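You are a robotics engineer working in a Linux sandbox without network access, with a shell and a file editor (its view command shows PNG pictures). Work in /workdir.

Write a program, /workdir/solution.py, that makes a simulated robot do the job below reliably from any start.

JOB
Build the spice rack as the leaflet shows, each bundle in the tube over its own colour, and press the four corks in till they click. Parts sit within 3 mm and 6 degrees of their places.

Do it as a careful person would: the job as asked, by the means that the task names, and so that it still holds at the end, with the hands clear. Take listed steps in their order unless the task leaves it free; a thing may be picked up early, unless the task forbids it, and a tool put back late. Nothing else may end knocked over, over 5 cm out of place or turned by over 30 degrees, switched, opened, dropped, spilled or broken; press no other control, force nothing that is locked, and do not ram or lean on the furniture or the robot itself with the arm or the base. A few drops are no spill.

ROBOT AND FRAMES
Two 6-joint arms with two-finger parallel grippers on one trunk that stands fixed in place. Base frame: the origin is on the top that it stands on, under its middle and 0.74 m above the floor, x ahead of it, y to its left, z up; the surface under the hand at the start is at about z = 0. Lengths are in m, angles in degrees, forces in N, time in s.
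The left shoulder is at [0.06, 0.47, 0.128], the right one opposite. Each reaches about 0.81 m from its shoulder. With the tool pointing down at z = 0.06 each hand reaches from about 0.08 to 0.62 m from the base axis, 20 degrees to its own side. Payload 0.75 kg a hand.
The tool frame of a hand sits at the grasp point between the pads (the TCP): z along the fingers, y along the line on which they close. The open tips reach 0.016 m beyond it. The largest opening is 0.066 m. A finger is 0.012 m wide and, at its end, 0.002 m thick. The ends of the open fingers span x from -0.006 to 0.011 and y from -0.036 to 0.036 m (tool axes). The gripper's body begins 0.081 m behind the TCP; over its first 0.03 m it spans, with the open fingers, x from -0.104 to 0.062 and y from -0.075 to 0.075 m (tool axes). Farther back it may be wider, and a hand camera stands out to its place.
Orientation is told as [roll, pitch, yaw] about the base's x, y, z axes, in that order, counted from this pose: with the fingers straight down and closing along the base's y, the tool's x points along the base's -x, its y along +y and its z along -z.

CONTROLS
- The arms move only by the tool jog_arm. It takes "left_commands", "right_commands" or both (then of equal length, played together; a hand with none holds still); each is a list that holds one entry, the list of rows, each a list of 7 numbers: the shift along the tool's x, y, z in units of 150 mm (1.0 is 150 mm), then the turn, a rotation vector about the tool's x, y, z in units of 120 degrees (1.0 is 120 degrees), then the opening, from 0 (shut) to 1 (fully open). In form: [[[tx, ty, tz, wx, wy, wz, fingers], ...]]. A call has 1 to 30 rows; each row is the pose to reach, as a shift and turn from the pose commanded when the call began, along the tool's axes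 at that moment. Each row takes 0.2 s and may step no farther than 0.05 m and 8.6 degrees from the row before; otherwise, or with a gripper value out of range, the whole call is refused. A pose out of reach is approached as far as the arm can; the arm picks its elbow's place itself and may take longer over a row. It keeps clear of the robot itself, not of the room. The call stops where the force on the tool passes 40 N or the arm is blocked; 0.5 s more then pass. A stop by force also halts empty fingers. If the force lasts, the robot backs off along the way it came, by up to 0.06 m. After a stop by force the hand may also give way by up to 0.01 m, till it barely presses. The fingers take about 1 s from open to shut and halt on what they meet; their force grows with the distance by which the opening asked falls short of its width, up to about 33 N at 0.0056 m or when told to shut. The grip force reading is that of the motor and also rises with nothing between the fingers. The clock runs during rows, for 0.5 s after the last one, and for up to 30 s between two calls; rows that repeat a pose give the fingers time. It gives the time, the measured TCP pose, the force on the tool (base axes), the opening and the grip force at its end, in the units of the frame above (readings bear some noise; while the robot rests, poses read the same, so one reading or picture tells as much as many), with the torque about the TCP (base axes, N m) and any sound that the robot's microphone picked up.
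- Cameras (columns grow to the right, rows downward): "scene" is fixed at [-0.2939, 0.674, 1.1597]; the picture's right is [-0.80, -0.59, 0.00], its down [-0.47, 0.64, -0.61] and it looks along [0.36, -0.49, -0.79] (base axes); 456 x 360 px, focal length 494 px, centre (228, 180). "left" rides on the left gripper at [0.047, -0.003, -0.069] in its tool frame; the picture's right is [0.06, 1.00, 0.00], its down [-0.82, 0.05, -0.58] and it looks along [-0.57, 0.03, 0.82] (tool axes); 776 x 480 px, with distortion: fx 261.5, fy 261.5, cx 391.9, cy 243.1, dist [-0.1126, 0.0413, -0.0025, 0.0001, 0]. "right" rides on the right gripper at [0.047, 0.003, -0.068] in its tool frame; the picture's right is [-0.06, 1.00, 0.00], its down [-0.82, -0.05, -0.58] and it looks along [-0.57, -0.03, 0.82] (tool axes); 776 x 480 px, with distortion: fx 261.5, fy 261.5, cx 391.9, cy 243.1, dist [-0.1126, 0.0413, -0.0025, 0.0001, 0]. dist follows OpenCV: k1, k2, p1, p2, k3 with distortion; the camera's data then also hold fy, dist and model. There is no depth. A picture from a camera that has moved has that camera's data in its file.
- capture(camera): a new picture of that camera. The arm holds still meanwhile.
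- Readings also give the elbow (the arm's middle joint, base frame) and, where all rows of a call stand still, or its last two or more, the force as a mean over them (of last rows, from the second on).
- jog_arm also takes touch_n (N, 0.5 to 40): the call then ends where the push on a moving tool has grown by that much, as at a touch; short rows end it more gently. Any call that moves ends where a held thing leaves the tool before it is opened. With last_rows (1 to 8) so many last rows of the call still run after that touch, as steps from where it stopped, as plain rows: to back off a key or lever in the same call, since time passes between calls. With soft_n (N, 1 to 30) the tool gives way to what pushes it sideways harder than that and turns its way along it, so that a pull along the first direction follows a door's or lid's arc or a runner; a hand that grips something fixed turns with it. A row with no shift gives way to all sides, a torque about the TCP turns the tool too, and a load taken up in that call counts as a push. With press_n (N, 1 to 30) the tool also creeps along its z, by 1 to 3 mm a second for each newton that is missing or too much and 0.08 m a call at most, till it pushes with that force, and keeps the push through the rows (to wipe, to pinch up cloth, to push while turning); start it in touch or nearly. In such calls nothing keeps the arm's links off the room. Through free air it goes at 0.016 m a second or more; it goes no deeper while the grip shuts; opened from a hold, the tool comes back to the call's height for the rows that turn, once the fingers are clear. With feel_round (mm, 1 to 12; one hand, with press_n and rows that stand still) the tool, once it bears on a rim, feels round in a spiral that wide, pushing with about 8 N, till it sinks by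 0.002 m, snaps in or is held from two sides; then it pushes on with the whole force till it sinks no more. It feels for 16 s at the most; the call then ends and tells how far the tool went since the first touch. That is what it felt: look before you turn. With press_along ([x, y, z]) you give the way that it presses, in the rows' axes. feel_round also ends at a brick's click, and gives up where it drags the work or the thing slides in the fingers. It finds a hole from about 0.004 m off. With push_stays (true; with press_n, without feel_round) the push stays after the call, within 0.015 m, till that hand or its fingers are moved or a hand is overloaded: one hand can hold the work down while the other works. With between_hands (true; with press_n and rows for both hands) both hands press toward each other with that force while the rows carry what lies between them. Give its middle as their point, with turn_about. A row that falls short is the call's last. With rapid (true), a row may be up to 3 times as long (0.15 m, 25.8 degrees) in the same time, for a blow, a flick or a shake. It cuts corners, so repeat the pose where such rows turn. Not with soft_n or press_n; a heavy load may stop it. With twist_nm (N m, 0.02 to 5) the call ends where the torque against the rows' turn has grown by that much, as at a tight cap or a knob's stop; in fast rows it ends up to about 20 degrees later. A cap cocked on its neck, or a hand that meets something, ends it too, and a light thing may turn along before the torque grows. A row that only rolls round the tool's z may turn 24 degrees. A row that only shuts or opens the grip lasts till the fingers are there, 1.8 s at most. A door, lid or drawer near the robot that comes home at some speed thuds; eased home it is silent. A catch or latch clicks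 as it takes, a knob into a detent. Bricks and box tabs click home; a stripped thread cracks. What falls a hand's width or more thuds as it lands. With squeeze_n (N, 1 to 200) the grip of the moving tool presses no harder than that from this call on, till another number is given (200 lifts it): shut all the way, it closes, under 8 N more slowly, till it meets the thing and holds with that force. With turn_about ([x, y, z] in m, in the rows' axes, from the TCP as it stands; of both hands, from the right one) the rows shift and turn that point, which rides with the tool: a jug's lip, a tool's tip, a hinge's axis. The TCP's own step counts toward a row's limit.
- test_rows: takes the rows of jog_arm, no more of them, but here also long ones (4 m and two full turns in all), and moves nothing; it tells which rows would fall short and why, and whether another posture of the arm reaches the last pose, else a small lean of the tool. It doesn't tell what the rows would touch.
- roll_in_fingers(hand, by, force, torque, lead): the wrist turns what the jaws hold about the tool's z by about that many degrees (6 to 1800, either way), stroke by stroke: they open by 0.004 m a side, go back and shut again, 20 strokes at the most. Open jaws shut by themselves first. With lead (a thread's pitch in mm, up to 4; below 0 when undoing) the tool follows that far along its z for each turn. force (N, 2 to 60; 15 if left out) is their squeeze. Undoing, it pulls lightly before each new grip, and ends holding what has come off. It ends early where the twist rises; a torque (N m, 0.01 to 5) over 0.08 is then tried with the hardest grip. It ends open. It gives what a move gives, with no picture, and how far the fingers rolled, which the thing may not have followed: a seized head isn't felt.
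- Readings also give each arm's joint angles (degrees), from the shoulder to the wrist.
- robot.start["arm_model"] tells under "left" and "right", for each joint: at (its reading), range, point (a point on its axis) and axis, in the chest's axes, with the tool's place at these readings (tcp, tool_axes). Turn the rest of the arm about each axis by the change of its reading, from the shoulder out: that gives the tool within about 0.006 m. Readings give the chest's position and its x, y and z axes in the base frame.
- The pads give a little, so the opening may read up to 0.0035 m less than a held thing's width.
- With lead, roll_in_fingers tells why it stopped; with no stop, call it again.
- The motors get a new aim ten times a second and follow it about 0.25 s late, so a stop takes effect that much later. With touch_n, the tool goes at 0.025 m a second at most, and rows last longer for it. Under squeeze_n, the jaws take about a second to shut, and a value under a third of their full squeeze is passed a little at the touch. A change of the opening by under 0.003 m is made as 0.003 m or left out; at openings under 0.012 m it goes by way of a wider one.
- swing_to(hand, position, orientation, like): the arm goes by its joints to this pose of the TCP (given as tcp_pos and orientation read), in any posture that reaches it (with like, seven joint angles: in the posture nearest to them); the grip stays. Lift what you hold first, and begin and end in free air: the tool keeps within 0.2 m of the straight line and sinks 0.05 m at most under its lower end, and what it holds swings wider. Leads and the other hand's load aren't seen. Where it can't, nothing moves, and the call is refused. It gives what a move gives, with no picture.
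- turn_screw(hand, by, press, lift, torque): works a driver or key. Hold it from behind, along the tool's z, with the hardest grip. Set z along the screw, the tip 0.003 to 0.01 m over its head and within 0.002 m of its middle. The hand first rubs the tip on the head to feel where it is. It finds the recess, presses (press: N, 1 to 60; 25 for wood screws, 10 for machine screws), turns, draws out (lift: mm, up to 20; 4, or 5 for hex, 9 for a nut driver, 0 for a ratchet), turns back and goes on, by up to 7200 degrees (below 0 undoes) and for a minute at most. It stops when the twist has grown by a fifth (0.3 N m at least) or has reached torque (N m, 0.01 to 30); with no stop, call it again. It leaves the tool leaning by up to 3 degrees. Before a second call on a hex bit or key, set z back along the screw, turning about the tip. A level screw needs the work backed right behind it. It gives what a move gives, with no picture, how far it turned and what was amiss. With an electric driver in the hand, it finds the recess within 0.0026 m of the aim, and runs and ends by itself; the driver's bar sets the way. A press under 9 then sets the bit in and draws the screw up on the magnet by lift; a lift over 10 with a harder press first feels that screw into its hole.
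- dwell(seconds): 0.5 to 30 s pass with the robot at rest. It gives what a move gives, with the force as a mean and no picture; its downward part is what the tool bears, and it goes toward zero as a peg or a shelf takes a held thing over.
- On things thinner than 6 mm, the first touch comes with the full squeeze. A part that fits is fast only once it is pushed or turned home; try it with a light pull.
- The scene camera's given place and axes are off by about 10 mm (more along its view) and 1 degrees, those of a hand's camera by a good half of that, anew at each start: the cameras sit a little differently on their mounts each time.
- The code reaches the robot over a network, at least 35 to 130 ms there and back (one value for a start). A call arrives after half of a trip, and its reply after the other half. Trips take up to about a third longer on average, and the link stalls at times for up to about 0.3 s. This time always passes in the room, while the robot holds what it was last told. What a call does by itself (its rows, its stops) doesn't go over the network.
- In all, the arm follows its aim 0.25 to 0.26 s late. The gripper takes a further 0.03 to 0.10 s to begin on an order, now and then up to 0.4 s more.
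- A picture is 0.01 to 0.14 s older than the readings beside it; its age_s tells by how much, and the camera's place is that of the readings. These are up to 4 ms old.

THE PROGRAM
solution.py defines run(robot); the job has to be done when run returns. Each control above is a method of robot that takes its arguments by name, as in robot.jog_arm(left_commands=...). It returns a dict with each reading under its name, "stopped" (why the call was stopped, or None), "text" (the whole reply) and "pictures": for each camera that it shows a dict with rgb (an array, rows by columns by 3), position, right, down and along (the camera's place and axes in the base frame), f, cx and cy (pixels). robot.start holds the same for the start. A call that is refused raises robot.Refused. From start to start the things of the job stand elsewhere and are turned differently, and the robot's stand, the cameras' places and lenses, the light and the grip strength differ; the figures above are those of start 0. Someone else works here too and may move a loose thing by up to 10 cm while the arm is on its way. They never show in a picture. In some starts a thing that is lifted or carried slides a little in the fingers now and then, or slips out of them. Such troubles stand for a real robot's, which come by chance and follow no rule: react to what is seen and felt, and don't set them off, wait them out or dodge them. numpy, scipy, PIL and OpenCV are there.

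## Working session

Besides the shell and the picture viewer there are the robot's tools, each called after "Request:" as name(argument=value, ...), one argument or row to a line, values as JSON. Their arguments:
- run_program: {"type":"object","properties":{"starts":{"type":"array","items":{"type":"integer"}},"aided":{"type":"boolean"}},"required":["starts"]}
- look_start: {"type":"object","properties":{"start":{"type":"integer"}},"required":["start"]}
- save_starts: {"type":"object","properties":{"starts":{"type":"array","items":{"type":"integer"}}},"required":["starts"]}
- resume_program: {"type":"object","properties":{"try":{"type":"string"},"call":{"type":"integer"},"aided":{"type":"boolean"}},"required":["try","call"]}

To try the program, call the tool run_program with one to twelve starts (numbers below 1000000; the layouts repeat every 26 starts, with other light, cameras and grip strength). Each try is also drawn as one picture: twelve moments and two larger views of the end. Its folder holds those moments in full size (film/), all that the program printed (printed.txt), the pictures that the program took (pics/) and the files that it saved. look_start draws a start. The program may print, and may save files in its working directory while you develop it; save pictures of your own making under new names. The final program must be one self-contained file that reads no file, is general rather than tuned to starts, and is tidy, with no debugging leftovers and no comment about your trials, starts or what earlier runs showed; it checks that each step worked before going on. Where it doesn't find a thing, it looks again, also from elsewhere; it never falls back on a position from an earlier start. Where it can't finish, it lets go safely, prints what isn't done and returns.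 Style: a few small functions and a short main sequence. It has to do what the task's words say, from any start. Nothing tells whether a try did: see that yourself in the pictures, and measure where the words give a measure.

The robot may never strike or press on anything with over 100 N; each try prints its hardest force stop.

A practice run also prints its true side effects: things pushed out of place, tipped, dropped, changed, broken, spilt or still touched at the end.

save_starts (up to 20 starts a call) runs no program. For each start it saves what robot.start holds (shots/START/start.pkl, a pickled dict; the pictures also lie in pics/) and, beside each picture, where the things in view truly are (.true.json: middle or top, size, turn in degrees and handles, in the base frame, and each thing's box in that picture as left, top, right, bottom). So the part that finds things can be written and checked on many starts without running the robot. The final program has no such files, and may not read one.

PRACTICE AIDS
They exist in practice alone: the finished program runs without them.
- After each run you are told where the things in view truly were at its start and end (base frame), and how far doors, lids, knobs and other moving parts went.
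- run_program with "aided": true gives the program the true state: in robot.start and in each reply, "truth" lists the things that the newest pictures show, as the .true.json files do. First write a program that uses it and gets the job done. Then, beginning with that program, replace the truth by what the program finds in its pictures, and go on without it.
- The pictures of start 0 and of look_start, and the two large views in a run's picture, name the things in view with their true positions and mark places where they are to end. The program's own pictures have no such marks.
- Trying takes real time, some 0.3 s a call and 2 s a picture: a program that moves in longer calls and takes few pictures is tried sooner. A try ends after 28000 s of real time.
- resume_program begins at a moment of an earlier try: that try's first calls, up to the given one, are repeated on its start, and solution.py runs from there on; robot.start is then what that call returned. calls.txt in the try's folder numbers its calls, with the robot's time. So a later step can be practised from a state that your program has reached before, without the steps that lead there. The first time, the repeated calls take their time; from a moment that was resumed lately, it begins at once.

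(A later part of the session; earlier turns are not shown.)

View /workdir/tmp/m.png

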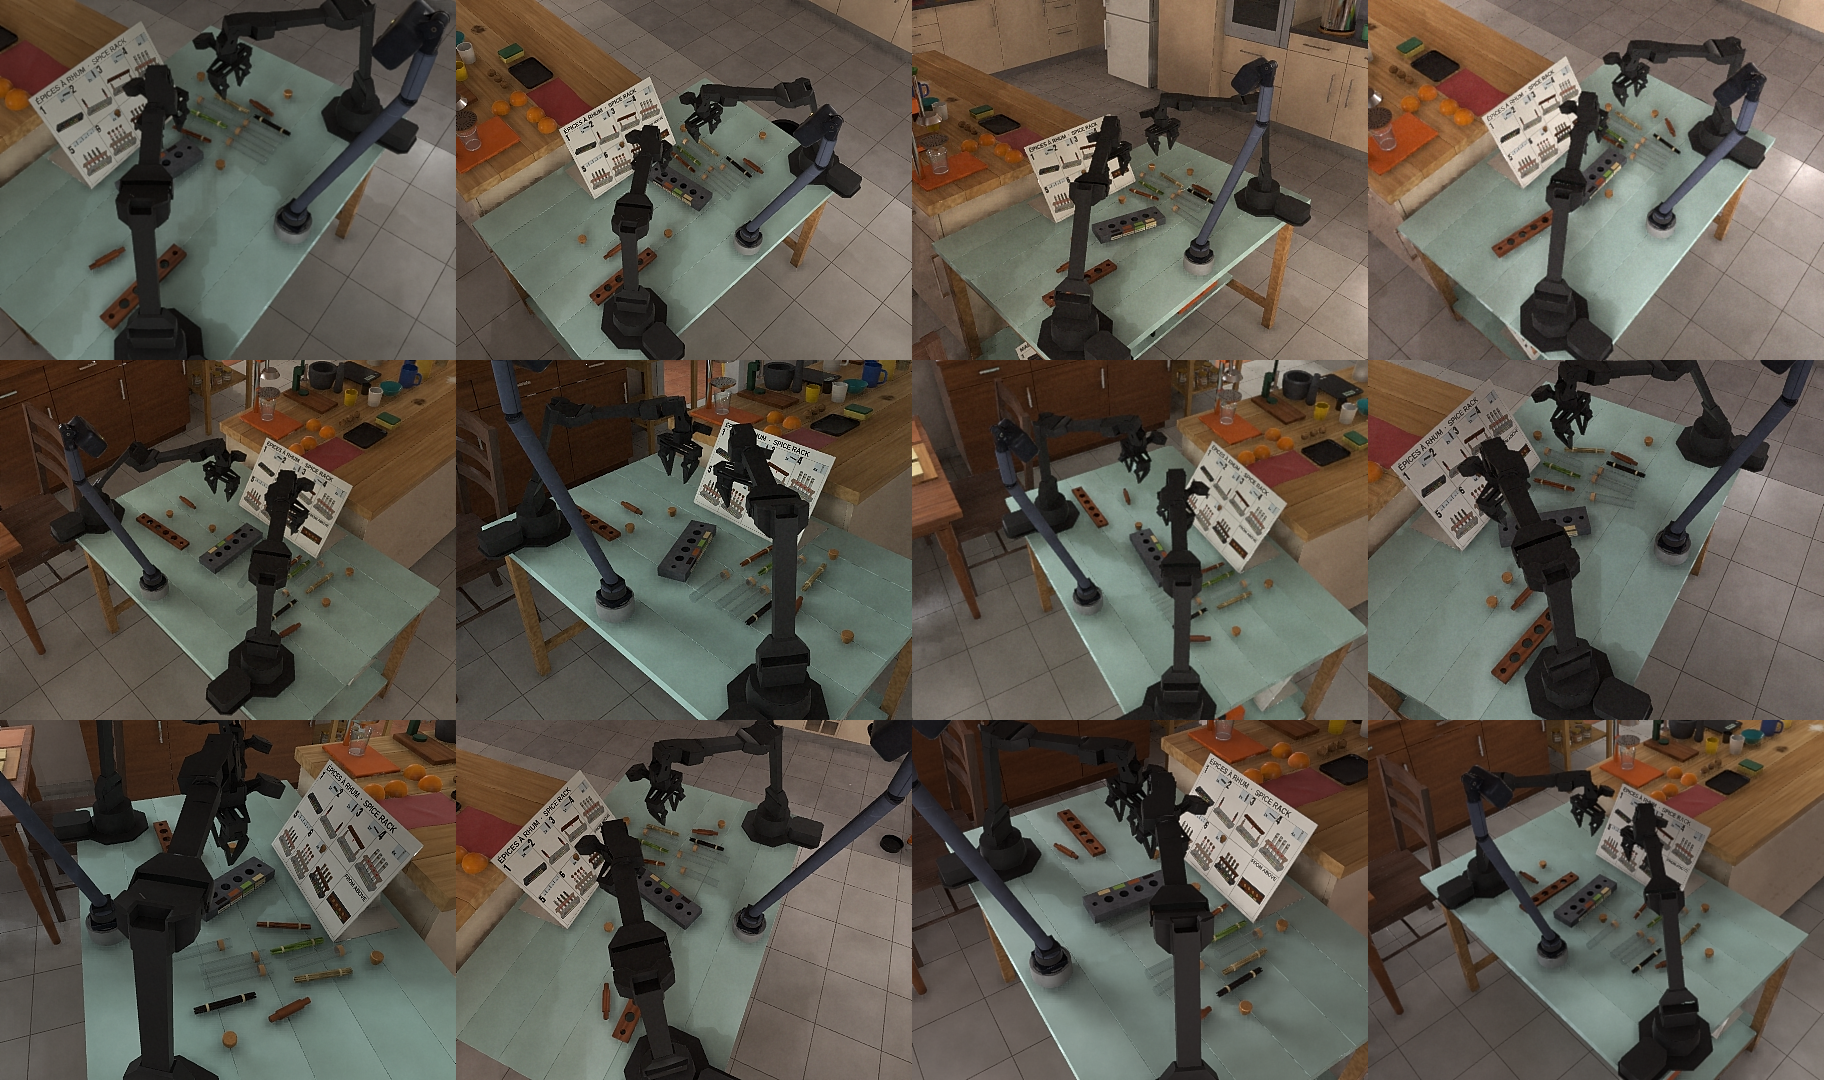

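View /workdir/tmp/m2.png

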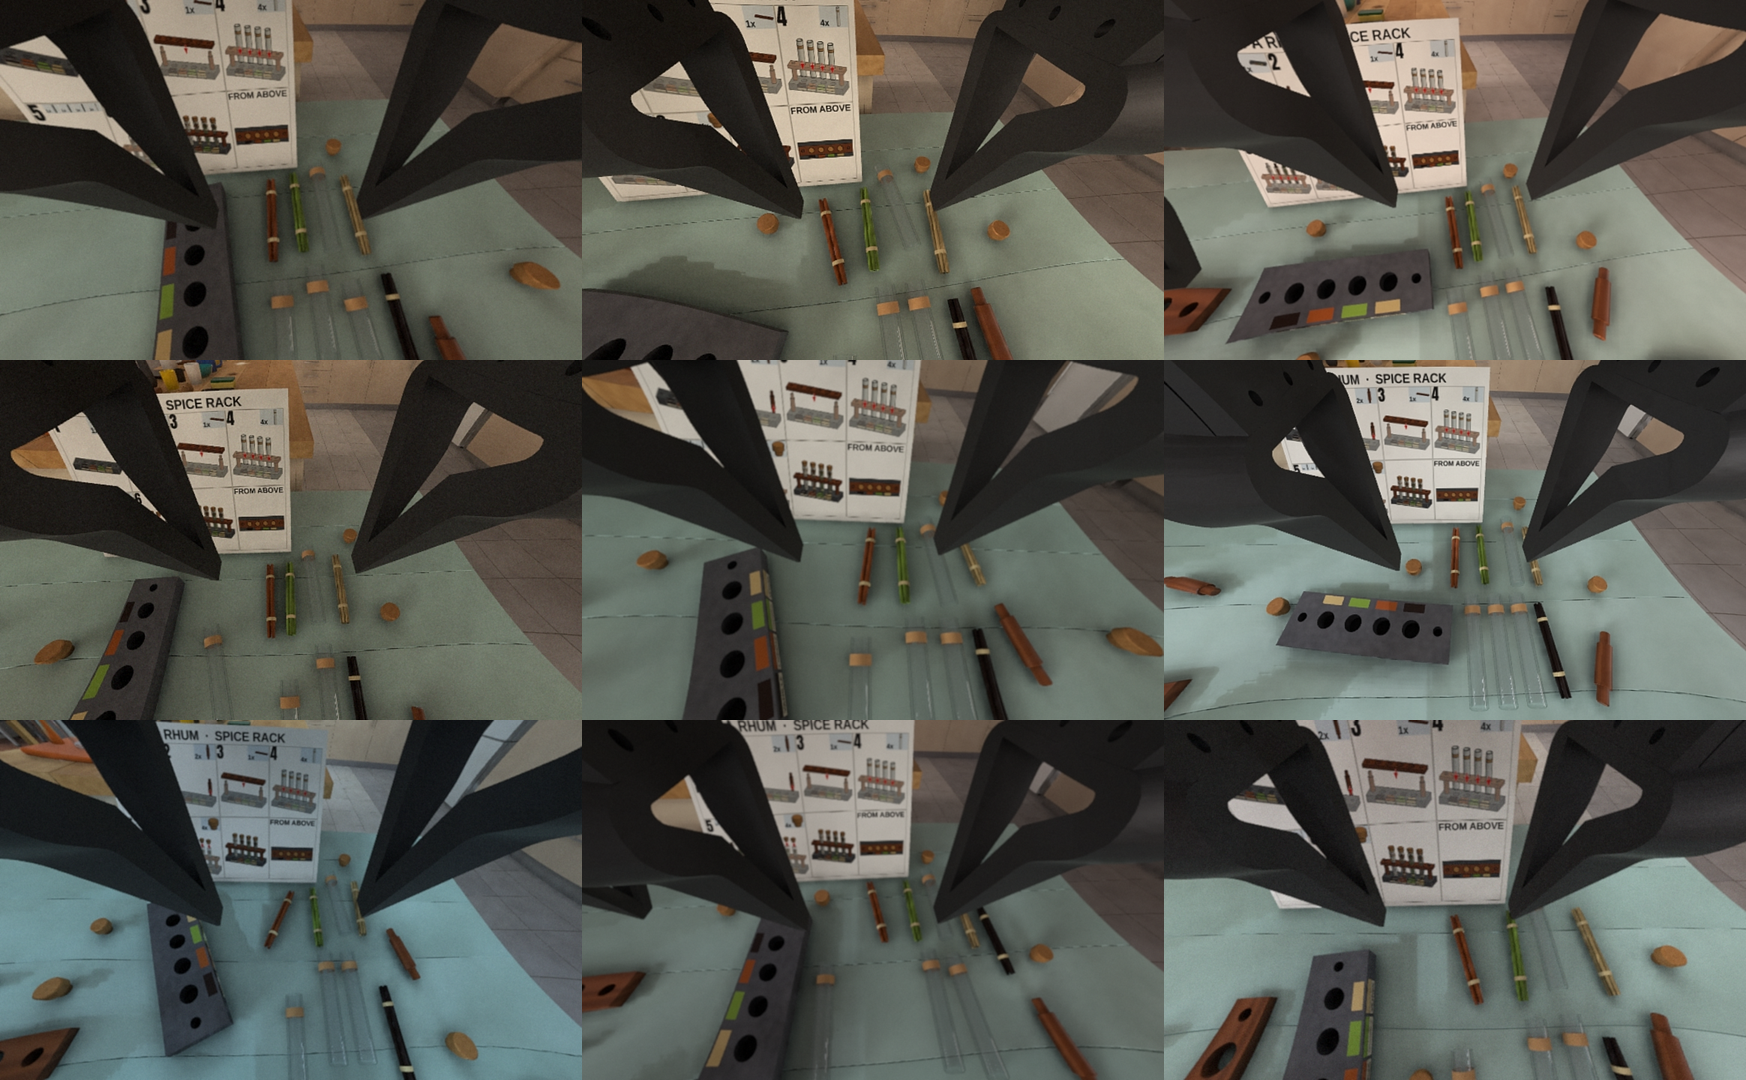

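```bash
cd /workdir; cat > solution.py <<'E'
import numpy as np, pickle, time, os, sys
from scipy.spatial.transform import Rotation as Rot
R0=np.diag([-1.,1,-1])
def Rof(o): return Rot.from_euler('xyz',o,degrees=True).as_matrix()@R0
def oof(R): return Rot.from_matrix(R@R0).as_euler('xyz',degrees=True).tolist()
LOG=[]
def run(robot):
    print(os.getcwd(), os.cpu_count(), sys.version, [m for m in dir(robot) if m[0]!='_'])
    T=robot.start['truth']; print(type(T), T if not isinstance(T,list) else T[0])
    def show(tag,r,h):
        print(tag,r['time_s'],r[h+'_tcp_pos'],r[h+'_orientation'],r[h+'_force'],r[h+'_joint angles'],r['stopped'],list(r['pictures']))
    def look(h,p,o):
        try: r=robot.swing_to(hand=h,position=p,orientation=o)
        except robot.Refused as e: print('refused',p,o,e); return
        show(f'{p} {o}',r,h)
        r=robot.capture(camera=h); LOG.append(r)
        return r
    r=look('right',[0.27,-0.2,0.2],[0,0,0]); print(r['text'])
    look('left',[0.38,0.076,0.16],[0,0,-11])
    look('left',[0.38,0.076,0.09],[0,0,-11])
    look('left',[0.30,0.076,0.12],[0,-30,-11])
    look('left',[0.36,0.10,0.22],[0,-50,0])
    look('left',[0.3,0.2,0.2],[0,0,0])
    look('left',[0.327,0.371,0.05],[0,0,-18])
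    look('left',[0.29,0.254,0.08],[0,0,0])
    look('left',[0.27,0.254,0.04],[0,-35,0])
    look('left',[0.25,0.3,0.2],[0,0,0])
    look('left',[0.2,0.365,0.12],[0,0,0])
    look('right',[0.27,-0.19,0.08],[0,0,90])
    look('right',[0.32,-0.19,0.05],[0,0,90])
    look('right',[0.21,-0.19,0.05],[0,0,90])
    look('right',[0.43,-0.13,0.06],[0,0,90])
    look('right',[0.3,-0.3,0.2],[0,0,0])
    for k in range(8):
        r=robot.jog_arm(right_commands=[[[0.001/0.15,0,0,0,0,0,1]]]); show('x+1',r,'right')
    print(r['text'])
    for k in range(8):
        r=robot.jog_arm(right_commands=[[[-0.001/0.15,0,0,0,0,0,1]]]); show('x-1',r,'right')
    for k in range(8):
        r=robot.jog_arm(right_commands=[[[0,0,0.001/0.15,0,0,0,1]]]); show('z+1',r,'right')
    for k in range(8):
        r=robot.jog_arm(right_commands=[[[0,0,-0.002/0.15,0,0,0,1]]]); show('z-2',r,'right')
    for w in [0.4,0.24,0]:
        r=robot.jog_arm(right_commands=[[[0,0,0,0,0,0,w]]]); print(w,r['right_width'],r['right_grasp_force'])
        LOG.append(robot.capture(camera='right'))
    print(robot.test_rows(right_commands=[[[0,0,-4,0,0,0,1]]]))
    pickle.dump(LOG,open('log.pkl','wb'))
E
```

```text
(no output)
```

Request:
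run_program(
  starts=[0],
  aided=true,
)

```text
start 0: the program ran to its end; ended at 52 s after 71 calls; force stops 0; side effects: none; picture: runs/004_start0/film.png
truly, at the start (base frame, m): basalt foot middle [0.407, 0.076, 0.017], turned 79.0 degrees; rack post middle [0.327, 0.371, 0.011], turned -18.0 degrees; rack post middle [0.325, -0.321, 0.011], turned -96.0 degrees; rack rail middle [0.2, 0.365, 0.008], turned -92.0 degrees; spice tube middle [0.266, -0.236, 0.013], turned 94.0 degrees; spice tube middle [0.265, -0.19, 0.013], turned 90.0 degrees; spice tube middle [0.261, -0.14, 0.013], turned 91.0 degrees; spice tube middle [0.447, -0.226, 0.013], turned 91.0 degrees; vanilla bundle middle [0.255, -0.28, 0.008], turned 90.0 degrees; cinnamon bundle middle [0.432, -0.095, 0.008], turned 100.0 degrees; lemongrass bundle middle [0.431, -0.179, 0.008], turned 95.0 degrees; vetiver bundle middle [0.415, -0.28, 0.008], turned 90.0 degrees; tube cork middle [0.288, -0.423, 0.013], turned 30.0 degrees; tube cork middle [0.573, -0.315, 0.013], turned 51.0 degrees; tube cork middle [0.299, 0.254, 0.013], turned -159.0 degrees; tube cork middle [0.281, -0.047, 0.013], turned -81.0 degrees
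truly, at the end (base frame, m): basalt foot middle [0.407, 0.076, 0.017], turned 79.0 degrees; rack post middle [0.327, 0.371, 0.011], turned -18.0 degrees; rack post middle [0.325, -0.321, 0.011], turned -96.0 degrees; rack rail middle [0.2, 0.365, 0.008], turned -92.0 degrees; spice tube middle [0.266, -0.236, 0.013], turned 94.0 degrees; spice tube middle [0.167, -0.193, 0.013], turned 90.0 degrees; spice tube middle [0.261, -0.14, 0.013], turned 91.0 degrees; spice tube middle [0.447, -0.226, 0.013], turned 91.0 degrees; vanilla bundle middle [0.255, -0.28, 0.008], turned 90.0 degrees; cinnamon bundle middle [0.432, -0.095, 0.008], turned 100.0 degrees; lemongrass bundle middle [0.431, -0.179, 0.008], turned 95.0 degrees; vetiver bundle middle [0.415, -0.28, 0.008], turned 90.0 degrees; tube cork middle [0.288, -0.423, 0.013], turned 30.0 degrees; tube cork middle [0.573, -0.315, 0.013], turned 51.0 degrees; tube cork middle [0.281, -0.047, 0.013], turned -81.0 degrees
t hand would fall short: row 1 (row 1: joint 5 at its end (1 is at the shoulder); short by 0.401 m and 0.0 degrees; no clear posture reaches the last pose from here)', 'right hand would fall short': 'row 1 (row 1: joint 5 at its end (1 is at the shoulder); short by 0.401 m and 0.0 degrees; no clear posture reaches the last pose from here)', 'truth': [{'name': 'basalt foot', 'centre': [0.407, 0.076, 0.017], 'size': [0.26, 0.084, 0.033], 'yaw': 79.0, 'tilt': 0, 'foot_top_z': [0.0, 0.033]}, {'name': 'rack post', 'centre': [0.327, 0.371, 0.011], 'size': [0.021, 0.021, 0.1], 'yaw': -18.0, 'tilt': 90, 'foot_top_z': [0.0, 0.021]}, {'name': 'rack post', 'centre': [0.325, -0.321, 0.011], 'size': [0.021, 0.021, 0.1], 'yaw': -96.0, 'tilt': 90, 'foot_top_z': [0.0, 0.021]}, {'name': 'rack rail', 'centre': [0.2,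 0.365, 0.008], 'size': [0.26, 0.046, 0.015], 'yaw': -92.0, 'tilt': 0, 'foot_top_z': [0.0, 0.015]}, {'name': 'spice tube', 'centre': [0.266, -0.236, 0.013], 'size': [0.026, 0.026, 0.16], 'yaw': 94.0, 'tilt': 90, 'foot_top_z': [0.0, 0.026]}, {'name': 'spice tube', 'centre': [0.167, -0.193, 0.013], 'size': [0.026, 0.026, 0.16], 'yaw': 90.0, 'tilt': 90, 'foot_top_z': [-0.003, 0.029]}, {'name': 'spice tube', 'centre': [0.261, -0.14, 0.013], 'size': [0.026, 0.026, 0.16], 'yaw': 91.0, 'tilt': 90, 'foot_top_z': [0.0, 0.026]}, {'name': 'spice tube', 'centre': [0.447, -0.226, 0.013], 'size': [0.026, 0.026, 0.16], 'yaw': 91.0, 'tilt': 90, 'foot_top_z': [0.0, 0.026]}, {'name': 'vanilla bundle', 'centre': [0.255, -0.28, 0.008], 'size': [0.016, 0.016, 0.136], 'yaw': 90.0, 'tilt': 90, 'foot_top_z': [0.0, 0.016]}, {'name': 'cinnamon bundle', 'centre': [0.432, -0.095, 0.008], 'size': [0.016, 0.016, 0.136], 'yaw': 100.0, 'tilt': 90, 'foot_top_z': [0.0, 0.016]}, {'name': 'lemongrass bundle', 'centre': [0.431, -0.179, 0.008], 'size': [0.016, 0.016, 0.136], 'yaw': 95.0, 'tilt': 90, 'foot_top_z': [0.0, 0.016]}, {'name': 'vetiver bundle', 'centre': [0.415, -0.28, 0.008], 'size': [0.016, 0.016, 0.136], 'yaw': 90.0, 'tilt': 90, 'foot_top_z': [0.0, 0.016]}, {'name': 'tube cork', 'centre': [0.288, -0.423, 0.013], 'size': [0.029, 0.029, 0.026], 'yaw': 30.0, 'tilt': 0, 'foot_top_z': [0.0, 0.026]}, {'name': 'tube cork', 'centre': [0.573, -0.315, 0.013], 'size': [0.029, 0.029, 0.026], 'yaw': 51.0, 'tilt': 0, 'foot_top_z': [0.0, 0.026]}, {'name': 'tube cork', 'centre': [0.281, -0.047, 0.013], 'size': [0.029, 0.029, 0.026], 'yaw': -81.0, 'tilt': 0, 'foot_top_z': [0.0, 0.026]}], 'pictures': {}}
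```

```bash
cd /workdir; ls runs/004_start0 runs/004_start0/pics | head -40; cut -c1-220 runs/004_start0/printed.txt | grep -v '^left_\|^chest'; head -5 runs/004_start0/calls.txt
```

```text
runs/004_start0:
calls.txt
film
film.png
log.pkl
pics
printed.txt
solution.py

runs/004_start0/pics:
000_left.json
000_left.png
000_right.json
000_right.png
000_scene.json
000_scene.png
002_right.json
002_right.png
004_left.json
004_left.png
006_left.json
006_left.png
008_left.json
008_left.png
011_left.json
011_left.png
013_left.json
013_left.png
015_left.json
015_left.png
017_left.json
017_left.png
020_left.json
020_left.png
022_left.json
022_left.png
024_left.json
024_left.png
027_right.json
027_right.png
/workdir/runs/004_start0 2 3.13.15 (main, Aug  5 2026, 12:25:43) [GCC 15.3.0] ['Refused', 'start']
<class 'list'> {'name': 'basalt foot', 'centre': [0.407, 0.076, 0.017], 'size': [0.26, 0.084, 0.033], 'yaw': 79.0, 'tilt': 0, 'foot_top_z': [0.0, 0.033]}
[0.27, -0.2, 0.2] [0, 0, 0] 1.2 [0.2718, -0.1989, 0.1907] [-1.4, 1.1, 0.2] [10.0, 10.2, 4.3] [51.9, -1.3, 0.0, 98.7, 0.1, 84.3, 51.7] None []
taken
[0.38, 0.076, 0.16] [0, 0, -11] 2.3 [0.3782, 0.0757, 0.159] [0.4, 0.4, -10.8] [2.4, -3.0, 5.7] [51.1, 31.8, 0.0, 56.8, 0.0, 91.9, 40.3] None []
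[0.38, 0.076, 0.09] [0, 0, -11] 3.4 [0.3788, 0.0753, 0.0886] [0.4, 0.4, -10.9] [2.7, -5.0, 5.6] [51.1, 33.4, 0.0, 67.6, 0.0, 79.5, 40.2] None []
[0.3, 0.076, 0.12] [0, -30, -11] 4.9 [0.3007, 0.0774, 0.1027] [2.0, -28.3, -11.5] [6.9, -15.4, -1.3] [68.9, 14.9, 0.0, 99.5, -30.5, 55.3, 73.3] None []
[0.36, 0.1, 0.22] [0, -50, 0] 6.1 [0.3574, 0.0982, 0.1959] [4.2, -48.3, -3.6] [-0.6, 0.5, -8.7] [68.5, 11.2, 0.0, 94.8, -51.0, 65.0, 85.7] None []
[0.3, 0.2, 0.2] [0, 0, 0] 8.0 [0.3019, 0.1973, 0.1881] [1.3, 0.8, 0.1] [9.0, -12.6, 2.0] [48.6, 2.4, 0.0, 94.7, -0.2, 84.3, 48.6] None []
[0.327, 0.371, 0.05] [0, 0, -18] 9.5 [0.325, 0.3699, 0.0428] [0.2, 1.7, -18.0] [11.2, -6.9, -1.6] [20.8, -1.0, 0.0, 129.4, -0.2, 53.3, 2.9] None []
[0.29, 0.254, 0.08] [0, 0, 0] 10.9 [0.2881, 0.2581, 0.0761] [0.6, 0.5, 0.1] [-9.0, 8.8, -2.5] [43.0, -0.7, 0.0, 121.4, -0.1, 60.1, 43.1] None []
[0.27, 0.254, 0.04] [0, -35, 0] 12.8 [0.2701, 0.2564, 0.0334] [1.6, -34.3, -0.5] [4.6, -10.3, -3.9] [65.9, -2.2, 0.0, 142.7, -55.1, 39.6, 109.7] None []
[0.25, 0.3, 0.2] [0, 0, 0] 14.7 [0.249, 0.3006, 0.1894] [1.5, 1.2, 0.1] [-0.5, -1.8, -7.8] [42.1, -18.0, 0.0, 116.2, -0.3, 83.7, 42.2] None []
[0.2, 0.365, 0.12] [0, 0, 0] 16.1 [0.2002, 0.3646, 0.1188] [0.7, 0.7, 0.1] [6.9, -7.6, 3.4] [37.2, -31.3, 0.0, 140.2, -0.2, 72.2, 37.3] None []
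[0.27, -0.19, 0.08] [0, 0, 90] 18.1 [0.2703, -0.1908, 0.0798] [0.1, 0.2, 89.5] [1.3, 1.4, 5.5] [53.0, 5.2, 0.0, 113.1, -0.1, 62.0, -36.5] None []
[0.32, -0.19, 0.05] [0, 0, 90] 19.0 [0.3143, -0.1938, 0.0459] [0.9, 1.0, 90.2] [-9.1, -9.5, 1.4] [47.4, 13.3, 0.0, 109.1, -0.1, 59.0, -42.8] None []
[0.21, -0.19, 0.05] [0, 0, 90] 20.2 [0.2111, -0.1914, 0.0421] [0.7, 1.5, 90.1] [6.1, 11.2, -0.3] [61.6, 4.5, 0.0, 122.5, -0.1, 54.6, -28.5] None []
[0.43, -0.13, 0.06] [0, 0, 90] 22.0 [0.4261, -0.1321, 0.0531] [0.6, 0.7, 90.0] [-14.5, -13.6, -2.1] [42.7, 33.7, 0.0, 74.1, -0.2, 73.2, -47.2] None []
[0.3, -0.3, 0.2] [0, 0, 0] 23.9 [0.3026, -0.2974, 0.1928] [-0.6, 0.8, 0.7] [10.3, 7.0, 2.6] [35.4, -10.5, 0.0, 108.5, 0.0, 83.0, 34.7] None []
x+1 24.7 [0.3017, -0.2982, 0.1924] [-0.7, 1.0, 0.4] [10.3, 8.0, 3.6] [35.4, -10.5, 0.0, 108.5, 0.0, 83.2, 34.9] None []
x+1 25.5 [0.3012, -0.2984, 0.1921] [-0.8, 1.0, 0.3] [11.2, 6.6, 2.8] [35.5, -10.6, 0.0, 108.6, 0.0, 83.2, 35.2] None []
x+1 26.3 [0.3005, -0.2987, 0.1928] [-0.7, 1.0, 0.2] [10.3, 7.3, 2.5] [35.5, -10.7, 0.0, 108.7, 0.0, 83.4, 35.2] None []
x+1 27.0 [0.2996, -0.2991, 0.1925] [-0.8, 1.1, 0.2] [11.7, 6.7, 3.4] [35.5, -10.8, 0.0, 108.8, 0.0, 83.4, 35.2] None []
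x+1 27.8 [0.2989, -0.299, 0.1931] [-0.7, 1.0, 0.2] [10.4, 6.9, 1.9] [35.6, -11.1, 0.0, 108.9, 0.0, 83.4, 35.3] None []
x+1 28.6 [0.2974, -0.2987, 0.193] [-0.8, 1.0, 0.2] [11.2, 7.7, 2.6] [35.8, -11.2, 0.0, 109.1, 0.0, 83.4, 35.5] None []
x+1 29.3 [0.2963, -0.2992, 0.193] [-0.8, 1.0, 0.2] [10.6, 6.6, 3.2] [35.9, -11.4, 0.0, 109.3, 0.0, 83.4, 35.6] None []
x+1 30.1 [0.2954, -0.2995, 0.193] [-0.7, 1.0, 0.2] [10.5, 7.7, 3.1] [35.9, -11.6, 0.0, 109.5, 0.0, 83.4, 35.7] None []
time_s: 30.1
right_tcp_pos: [0.2954, -0.2995, 0.193]
right_orientation: [-0.7, 1.0, 0.2]
right_force: [10.5, 7.7, 3.1]
right_wrist_torque: [0.17, -0.24, 0.01]
right_width: 0.0659
right_grasp_force: 0.1
right_joint angles: [35.9, -11.6, 0.0, 109.5, 0.0, 83.4, 35.7]
right_elbow: [0.058, -0.471, 0.4339]
right joints allow a turn about the tool's z of: [130.0, -210.0]
x-1 30.9 [0.2951, -0.2994, 0.193] [-0.8, 1.0, 0.2] [9.4, 5.6, 0.8] [36.0, -11.7, 0.0, 109.5, 0.0, 83.4, 35.7] None []
x-1 31.6 [0.2949, -0.2994, 0.193] [-0.8, 1.0, 0.2] [6.1, 4.5, -0.1] [36.0, -11.7, 0.0, 109.5, 0.0, 83.4, 35.7] None []
x-1 32.4 [0.2949, -0.2995, 0.193] [-0.8, 1.0, 0.2] [3.9, 2.2, -1.9] [36.0, -11.7, 0.0, 109.6, 0.0, 83.4, 35.7] None []
x-1 33.2 [0.2951, -0.2997, 0.1932] [-0.7, 1.0, 0.2] [-1.7, 1.0, -3.8] [35.9, -11.7, 0.0, 109.5, 0.0, 83.4, 35.7] None []
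x-1 33.9 [0.2953, -0.2998, 0.1933] [-0.7, 1.0, 0.1] [-4.1, -2.8, -4.6] [35.9, -11.7, 0.0, 109.5, 0.0, 83.4, 35.7] None []
x-1 34.7 [0.2963, -0.3007, 0.1937] [-0.7, 1.0, 0.1] [-4.7, -1.9, -5.1] [35.6, -11.7, 0.0, 109.5, 0.0, 83.5, 35.5] None []
x-1 35.5 [0.2968, -0.3007, 0.1942] [-0.7, 0.9, 0.1] [-7.1, -3.9, -7.7] [35.6, -11.7, 0.0, 109.4, 0.0, 83.5, 35.4] None []
x-1 36.2 [0.2966, -0.3008, 0.1946] [-0.6, 0.9, 0.1] [-8.3, -3.2, -6.7] [35.5, -11.7, 0.0, 109.3, 0.0, 83.5, 35.4] None []
z+1 37.0 [0.2969, -0.3009, 0.1948] [-0.6, 0.8, 0.1] [-5.4, -2.9, -3.4] [35.5, -11.7, 0.0, 109.3, 0.0, 83.5, 35.3] None []
z+1 37.8 [0.2976, -0.3009, 0.1947] [-0.5, 0.7, 0.1] [-3.6, -0.4, 2.0] [35.4, -11.7, 0.0, 109.3, 0.0, 83.3, 35.3] None []
z+1 38.5 [0.2978, -0.3009, 0.1947] [-0.5, 0.7, 0.1] [-2.8, -0.1, 1.2] [35.4, -11.7, 0.0, 109.3, 0.0, 83.3, 35.3] None []
z+1 39.3 [0.299, -0.3004, 0.1945] [-0.3, 0.4, 0.1] [0.0, 3.2, 4.8] [35.4, -11.7, 0.0, 109.3, 0.0, 82.9, 35.2] None []
z+1 40.1 [0.299, -0.3004, 0.1943] [-0.3, 0.4, 0.1] [0.7, 2.5, 5.3] [35.4, -11.7, 0.0, 109.3, 0.0, 82.9, 35.2] None []
z+1 40.9 [0.2995, -0.3001, 0.1941] [-0.2, 0.2, 0.1] [1.7, 2.3, 6.4] [35.4, -11.7, 0.0, 109.3, 0.0, 82.7, 35.2] None []
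z+1 41.6 [0.2995, -0.3, 0.1928] [-0.2, 0.3, 0.1] [2.8, 1.7, 6.4] [35.4, -11.7, 0.0, 109.6, 0.0, 82.5, 35.2] None []
z+1 42.4 [0.2992, -0.3006, 0.1914] [-0.2, 0.3, 0.1] [1.8, 1.8, 6.4] [35.3, -11.7, 0.0, 109.8, 0.0, 82.2, 35.1] None []
z-2 43.2 [0.2992, -0.3007, 0.1912] [-0.2, 0.3, 0.1] [-3.4, -2.4, -2.0] [35.3, -11.6, 0.0, 109.9, 0.0, 82.2, 35.1] None []
z-2 43.9 [0.2988, -0.301, 0.1913] [-0.3, 0.4, 0.1] [-4.2, -2.8, -5.2] [35.3, -11.6, 0.0, 109.9, 0.0, 82.4, 35.1] None []
z-2 44.7 [0.2984, -0.3013, 0.192] [-0.5, 0.6, 0.1] [-7.4, -5.0, -6.0] [35.3, -11.6, 0.0, 109.7, 0.0, 82.8, 35.1] None []
z-2 45.6 [0.2979, -0.3018, 0.1938] [-0.6, 0.8, 0.1] [-7.2, -4.7, -7.4] [35.3, -11.6, 0.0, 109.4, 0.0, 83.3, 35.1] None []
z-2 46.3 [0.298, -0.3014, 0.1957] [-0.6, 0.8, 0.1] [-7.6, -4.9, -7.9] [35.3, -11.6, 0.0, 109.0, 0.0, 83.7, 35.1] None []
z-2 47.1 [0.2986, -0.3011, 0.1977] [-0.6, 0.8, 0.1] [-8.1, -5.4, -7.1] [35.3, -11.6, 0.0, 108.6, 0.0, 84.0, 35.1] None []
z-2 47.9 [0.2983, -0.3013, 0.1993] [-0.6, 0.9, 0.1] [-5.8, -4.7, -9.4] [35.3, -11.6, 0.0, 108.3, 0.0, 84.4, 35.1] None []
z-2 48.6 [0.2987, -0.3009, 0.202] [-0.6, 0.8, 0.1] [-7.3, -5.1, -7.5] [35.3, -11.6, 0.0, 107.7, 0.0, 84.9, 35.1] None []
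0.4 0.0259 0.0
0.24 0.0158 0.0
0 0.0 25.8
{'stopped': None, 'text': 'right hand would fall short: row 1 (row 1: joint 5 at its end (1 is at the shoulder); short by 0.401 m and 0.0 degrees; no clear posture reaches the last pose from here)', 'right hand would fal
1 1.2 s swing_to
2 1.3 s capture
3 2.3 s swing_to
4 2.4 s capture
5 3.4 s swing_to
```

View /workdir/runs/004_start0/film.png

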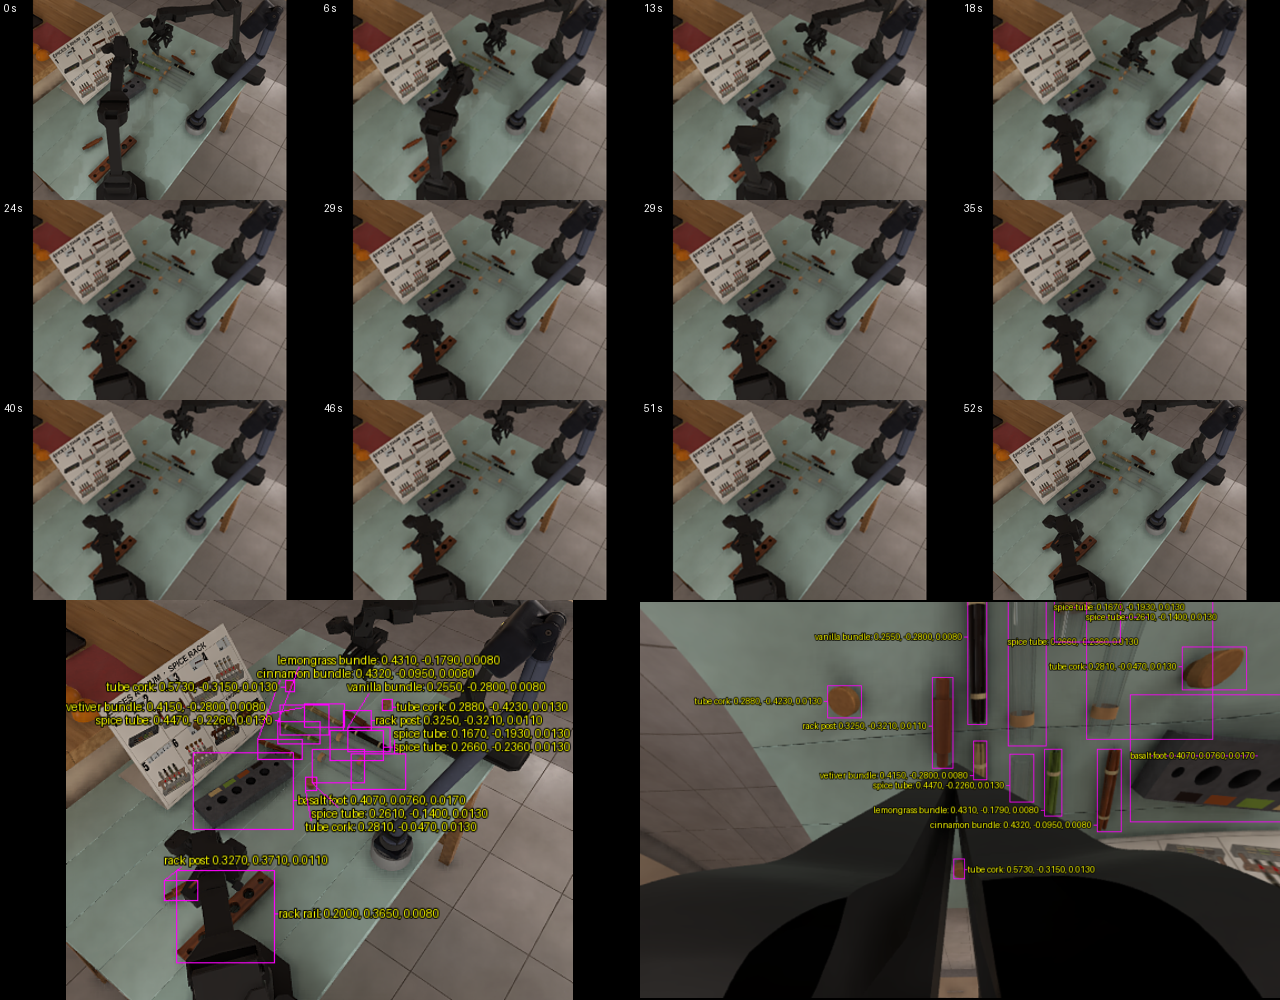

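```bash
cd /workdir; cat > tmp/mont.py <<'E'
import sys
from PIL import Image, ImageDraw
def mont(files,out,cols=2,scale=1.0,crop=None):
    ims=[Image.open(f).convert('RGB') for f in files]
    if crop: ims=[i.crop(crop) for i in ims]
    w,h=int(ims[0].width*scale),int(ims[0].height*scale)
    W=Image.new('RGB',(w*cols,h*((len(ims)+cols-1)//cols)))
    for i,(im,f) in enumerate(zip(ims,files)):
        im=im.resize((w,h),Image.LANCZOS); ImageDraw.Draw(im).text((3,3),f.split('/')[-1],fill='yellow')
        W.paste(im,(w*(i%cols),h*(i//cols)))
    W.save(out)
if __name__=='__main__':
    import argparse
    a=argparse.ArgumentParser(); a.add_argument('f',nargs='+'); a.add_argument('-o',default='tmp/m.png'); a.add_argument('-c',type=int,default=2); a.add_argument('-s',type=float,default=1); a.add_argument('-k')
    a=a.parse_args(); mont(a.f,a.o,a.c,a.s,tuple(map(int,a.k.split(','))) if a.k else None)
E
ls runs/004_start0/pics/*.png | tr '\n' ' ' | sed 's#runs/004_start0/pics/##g'; P=runs/004_start0/pics; python3 tmp/mont.py $P/004_left.png $P/006_left.png $P/011_left.png $P/015_left.png $P/017_left.png $P/020_left.png -o tmp/m.png;  python3 tmp/mont.py $P/024_left.png $P/027_right.png $(ls $P/*_right.png | tail -7 | head -3) $(ls $P/*_right.png | tail -3|head -1) -o tmp/m2.png
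```

```text
000_left.png 000_right.png 000_scene.png 002_right.png 004_left.png 006_left.png 008_left.png 011_left.png 013_left.png 015_left.png 017_left.png 020_left.png 022_left.png 024_left.png 027_right.png 029_right.png 031_right.png 033_right.png 036_right.png 074_right.png 077_right.png 079_right.png 
```

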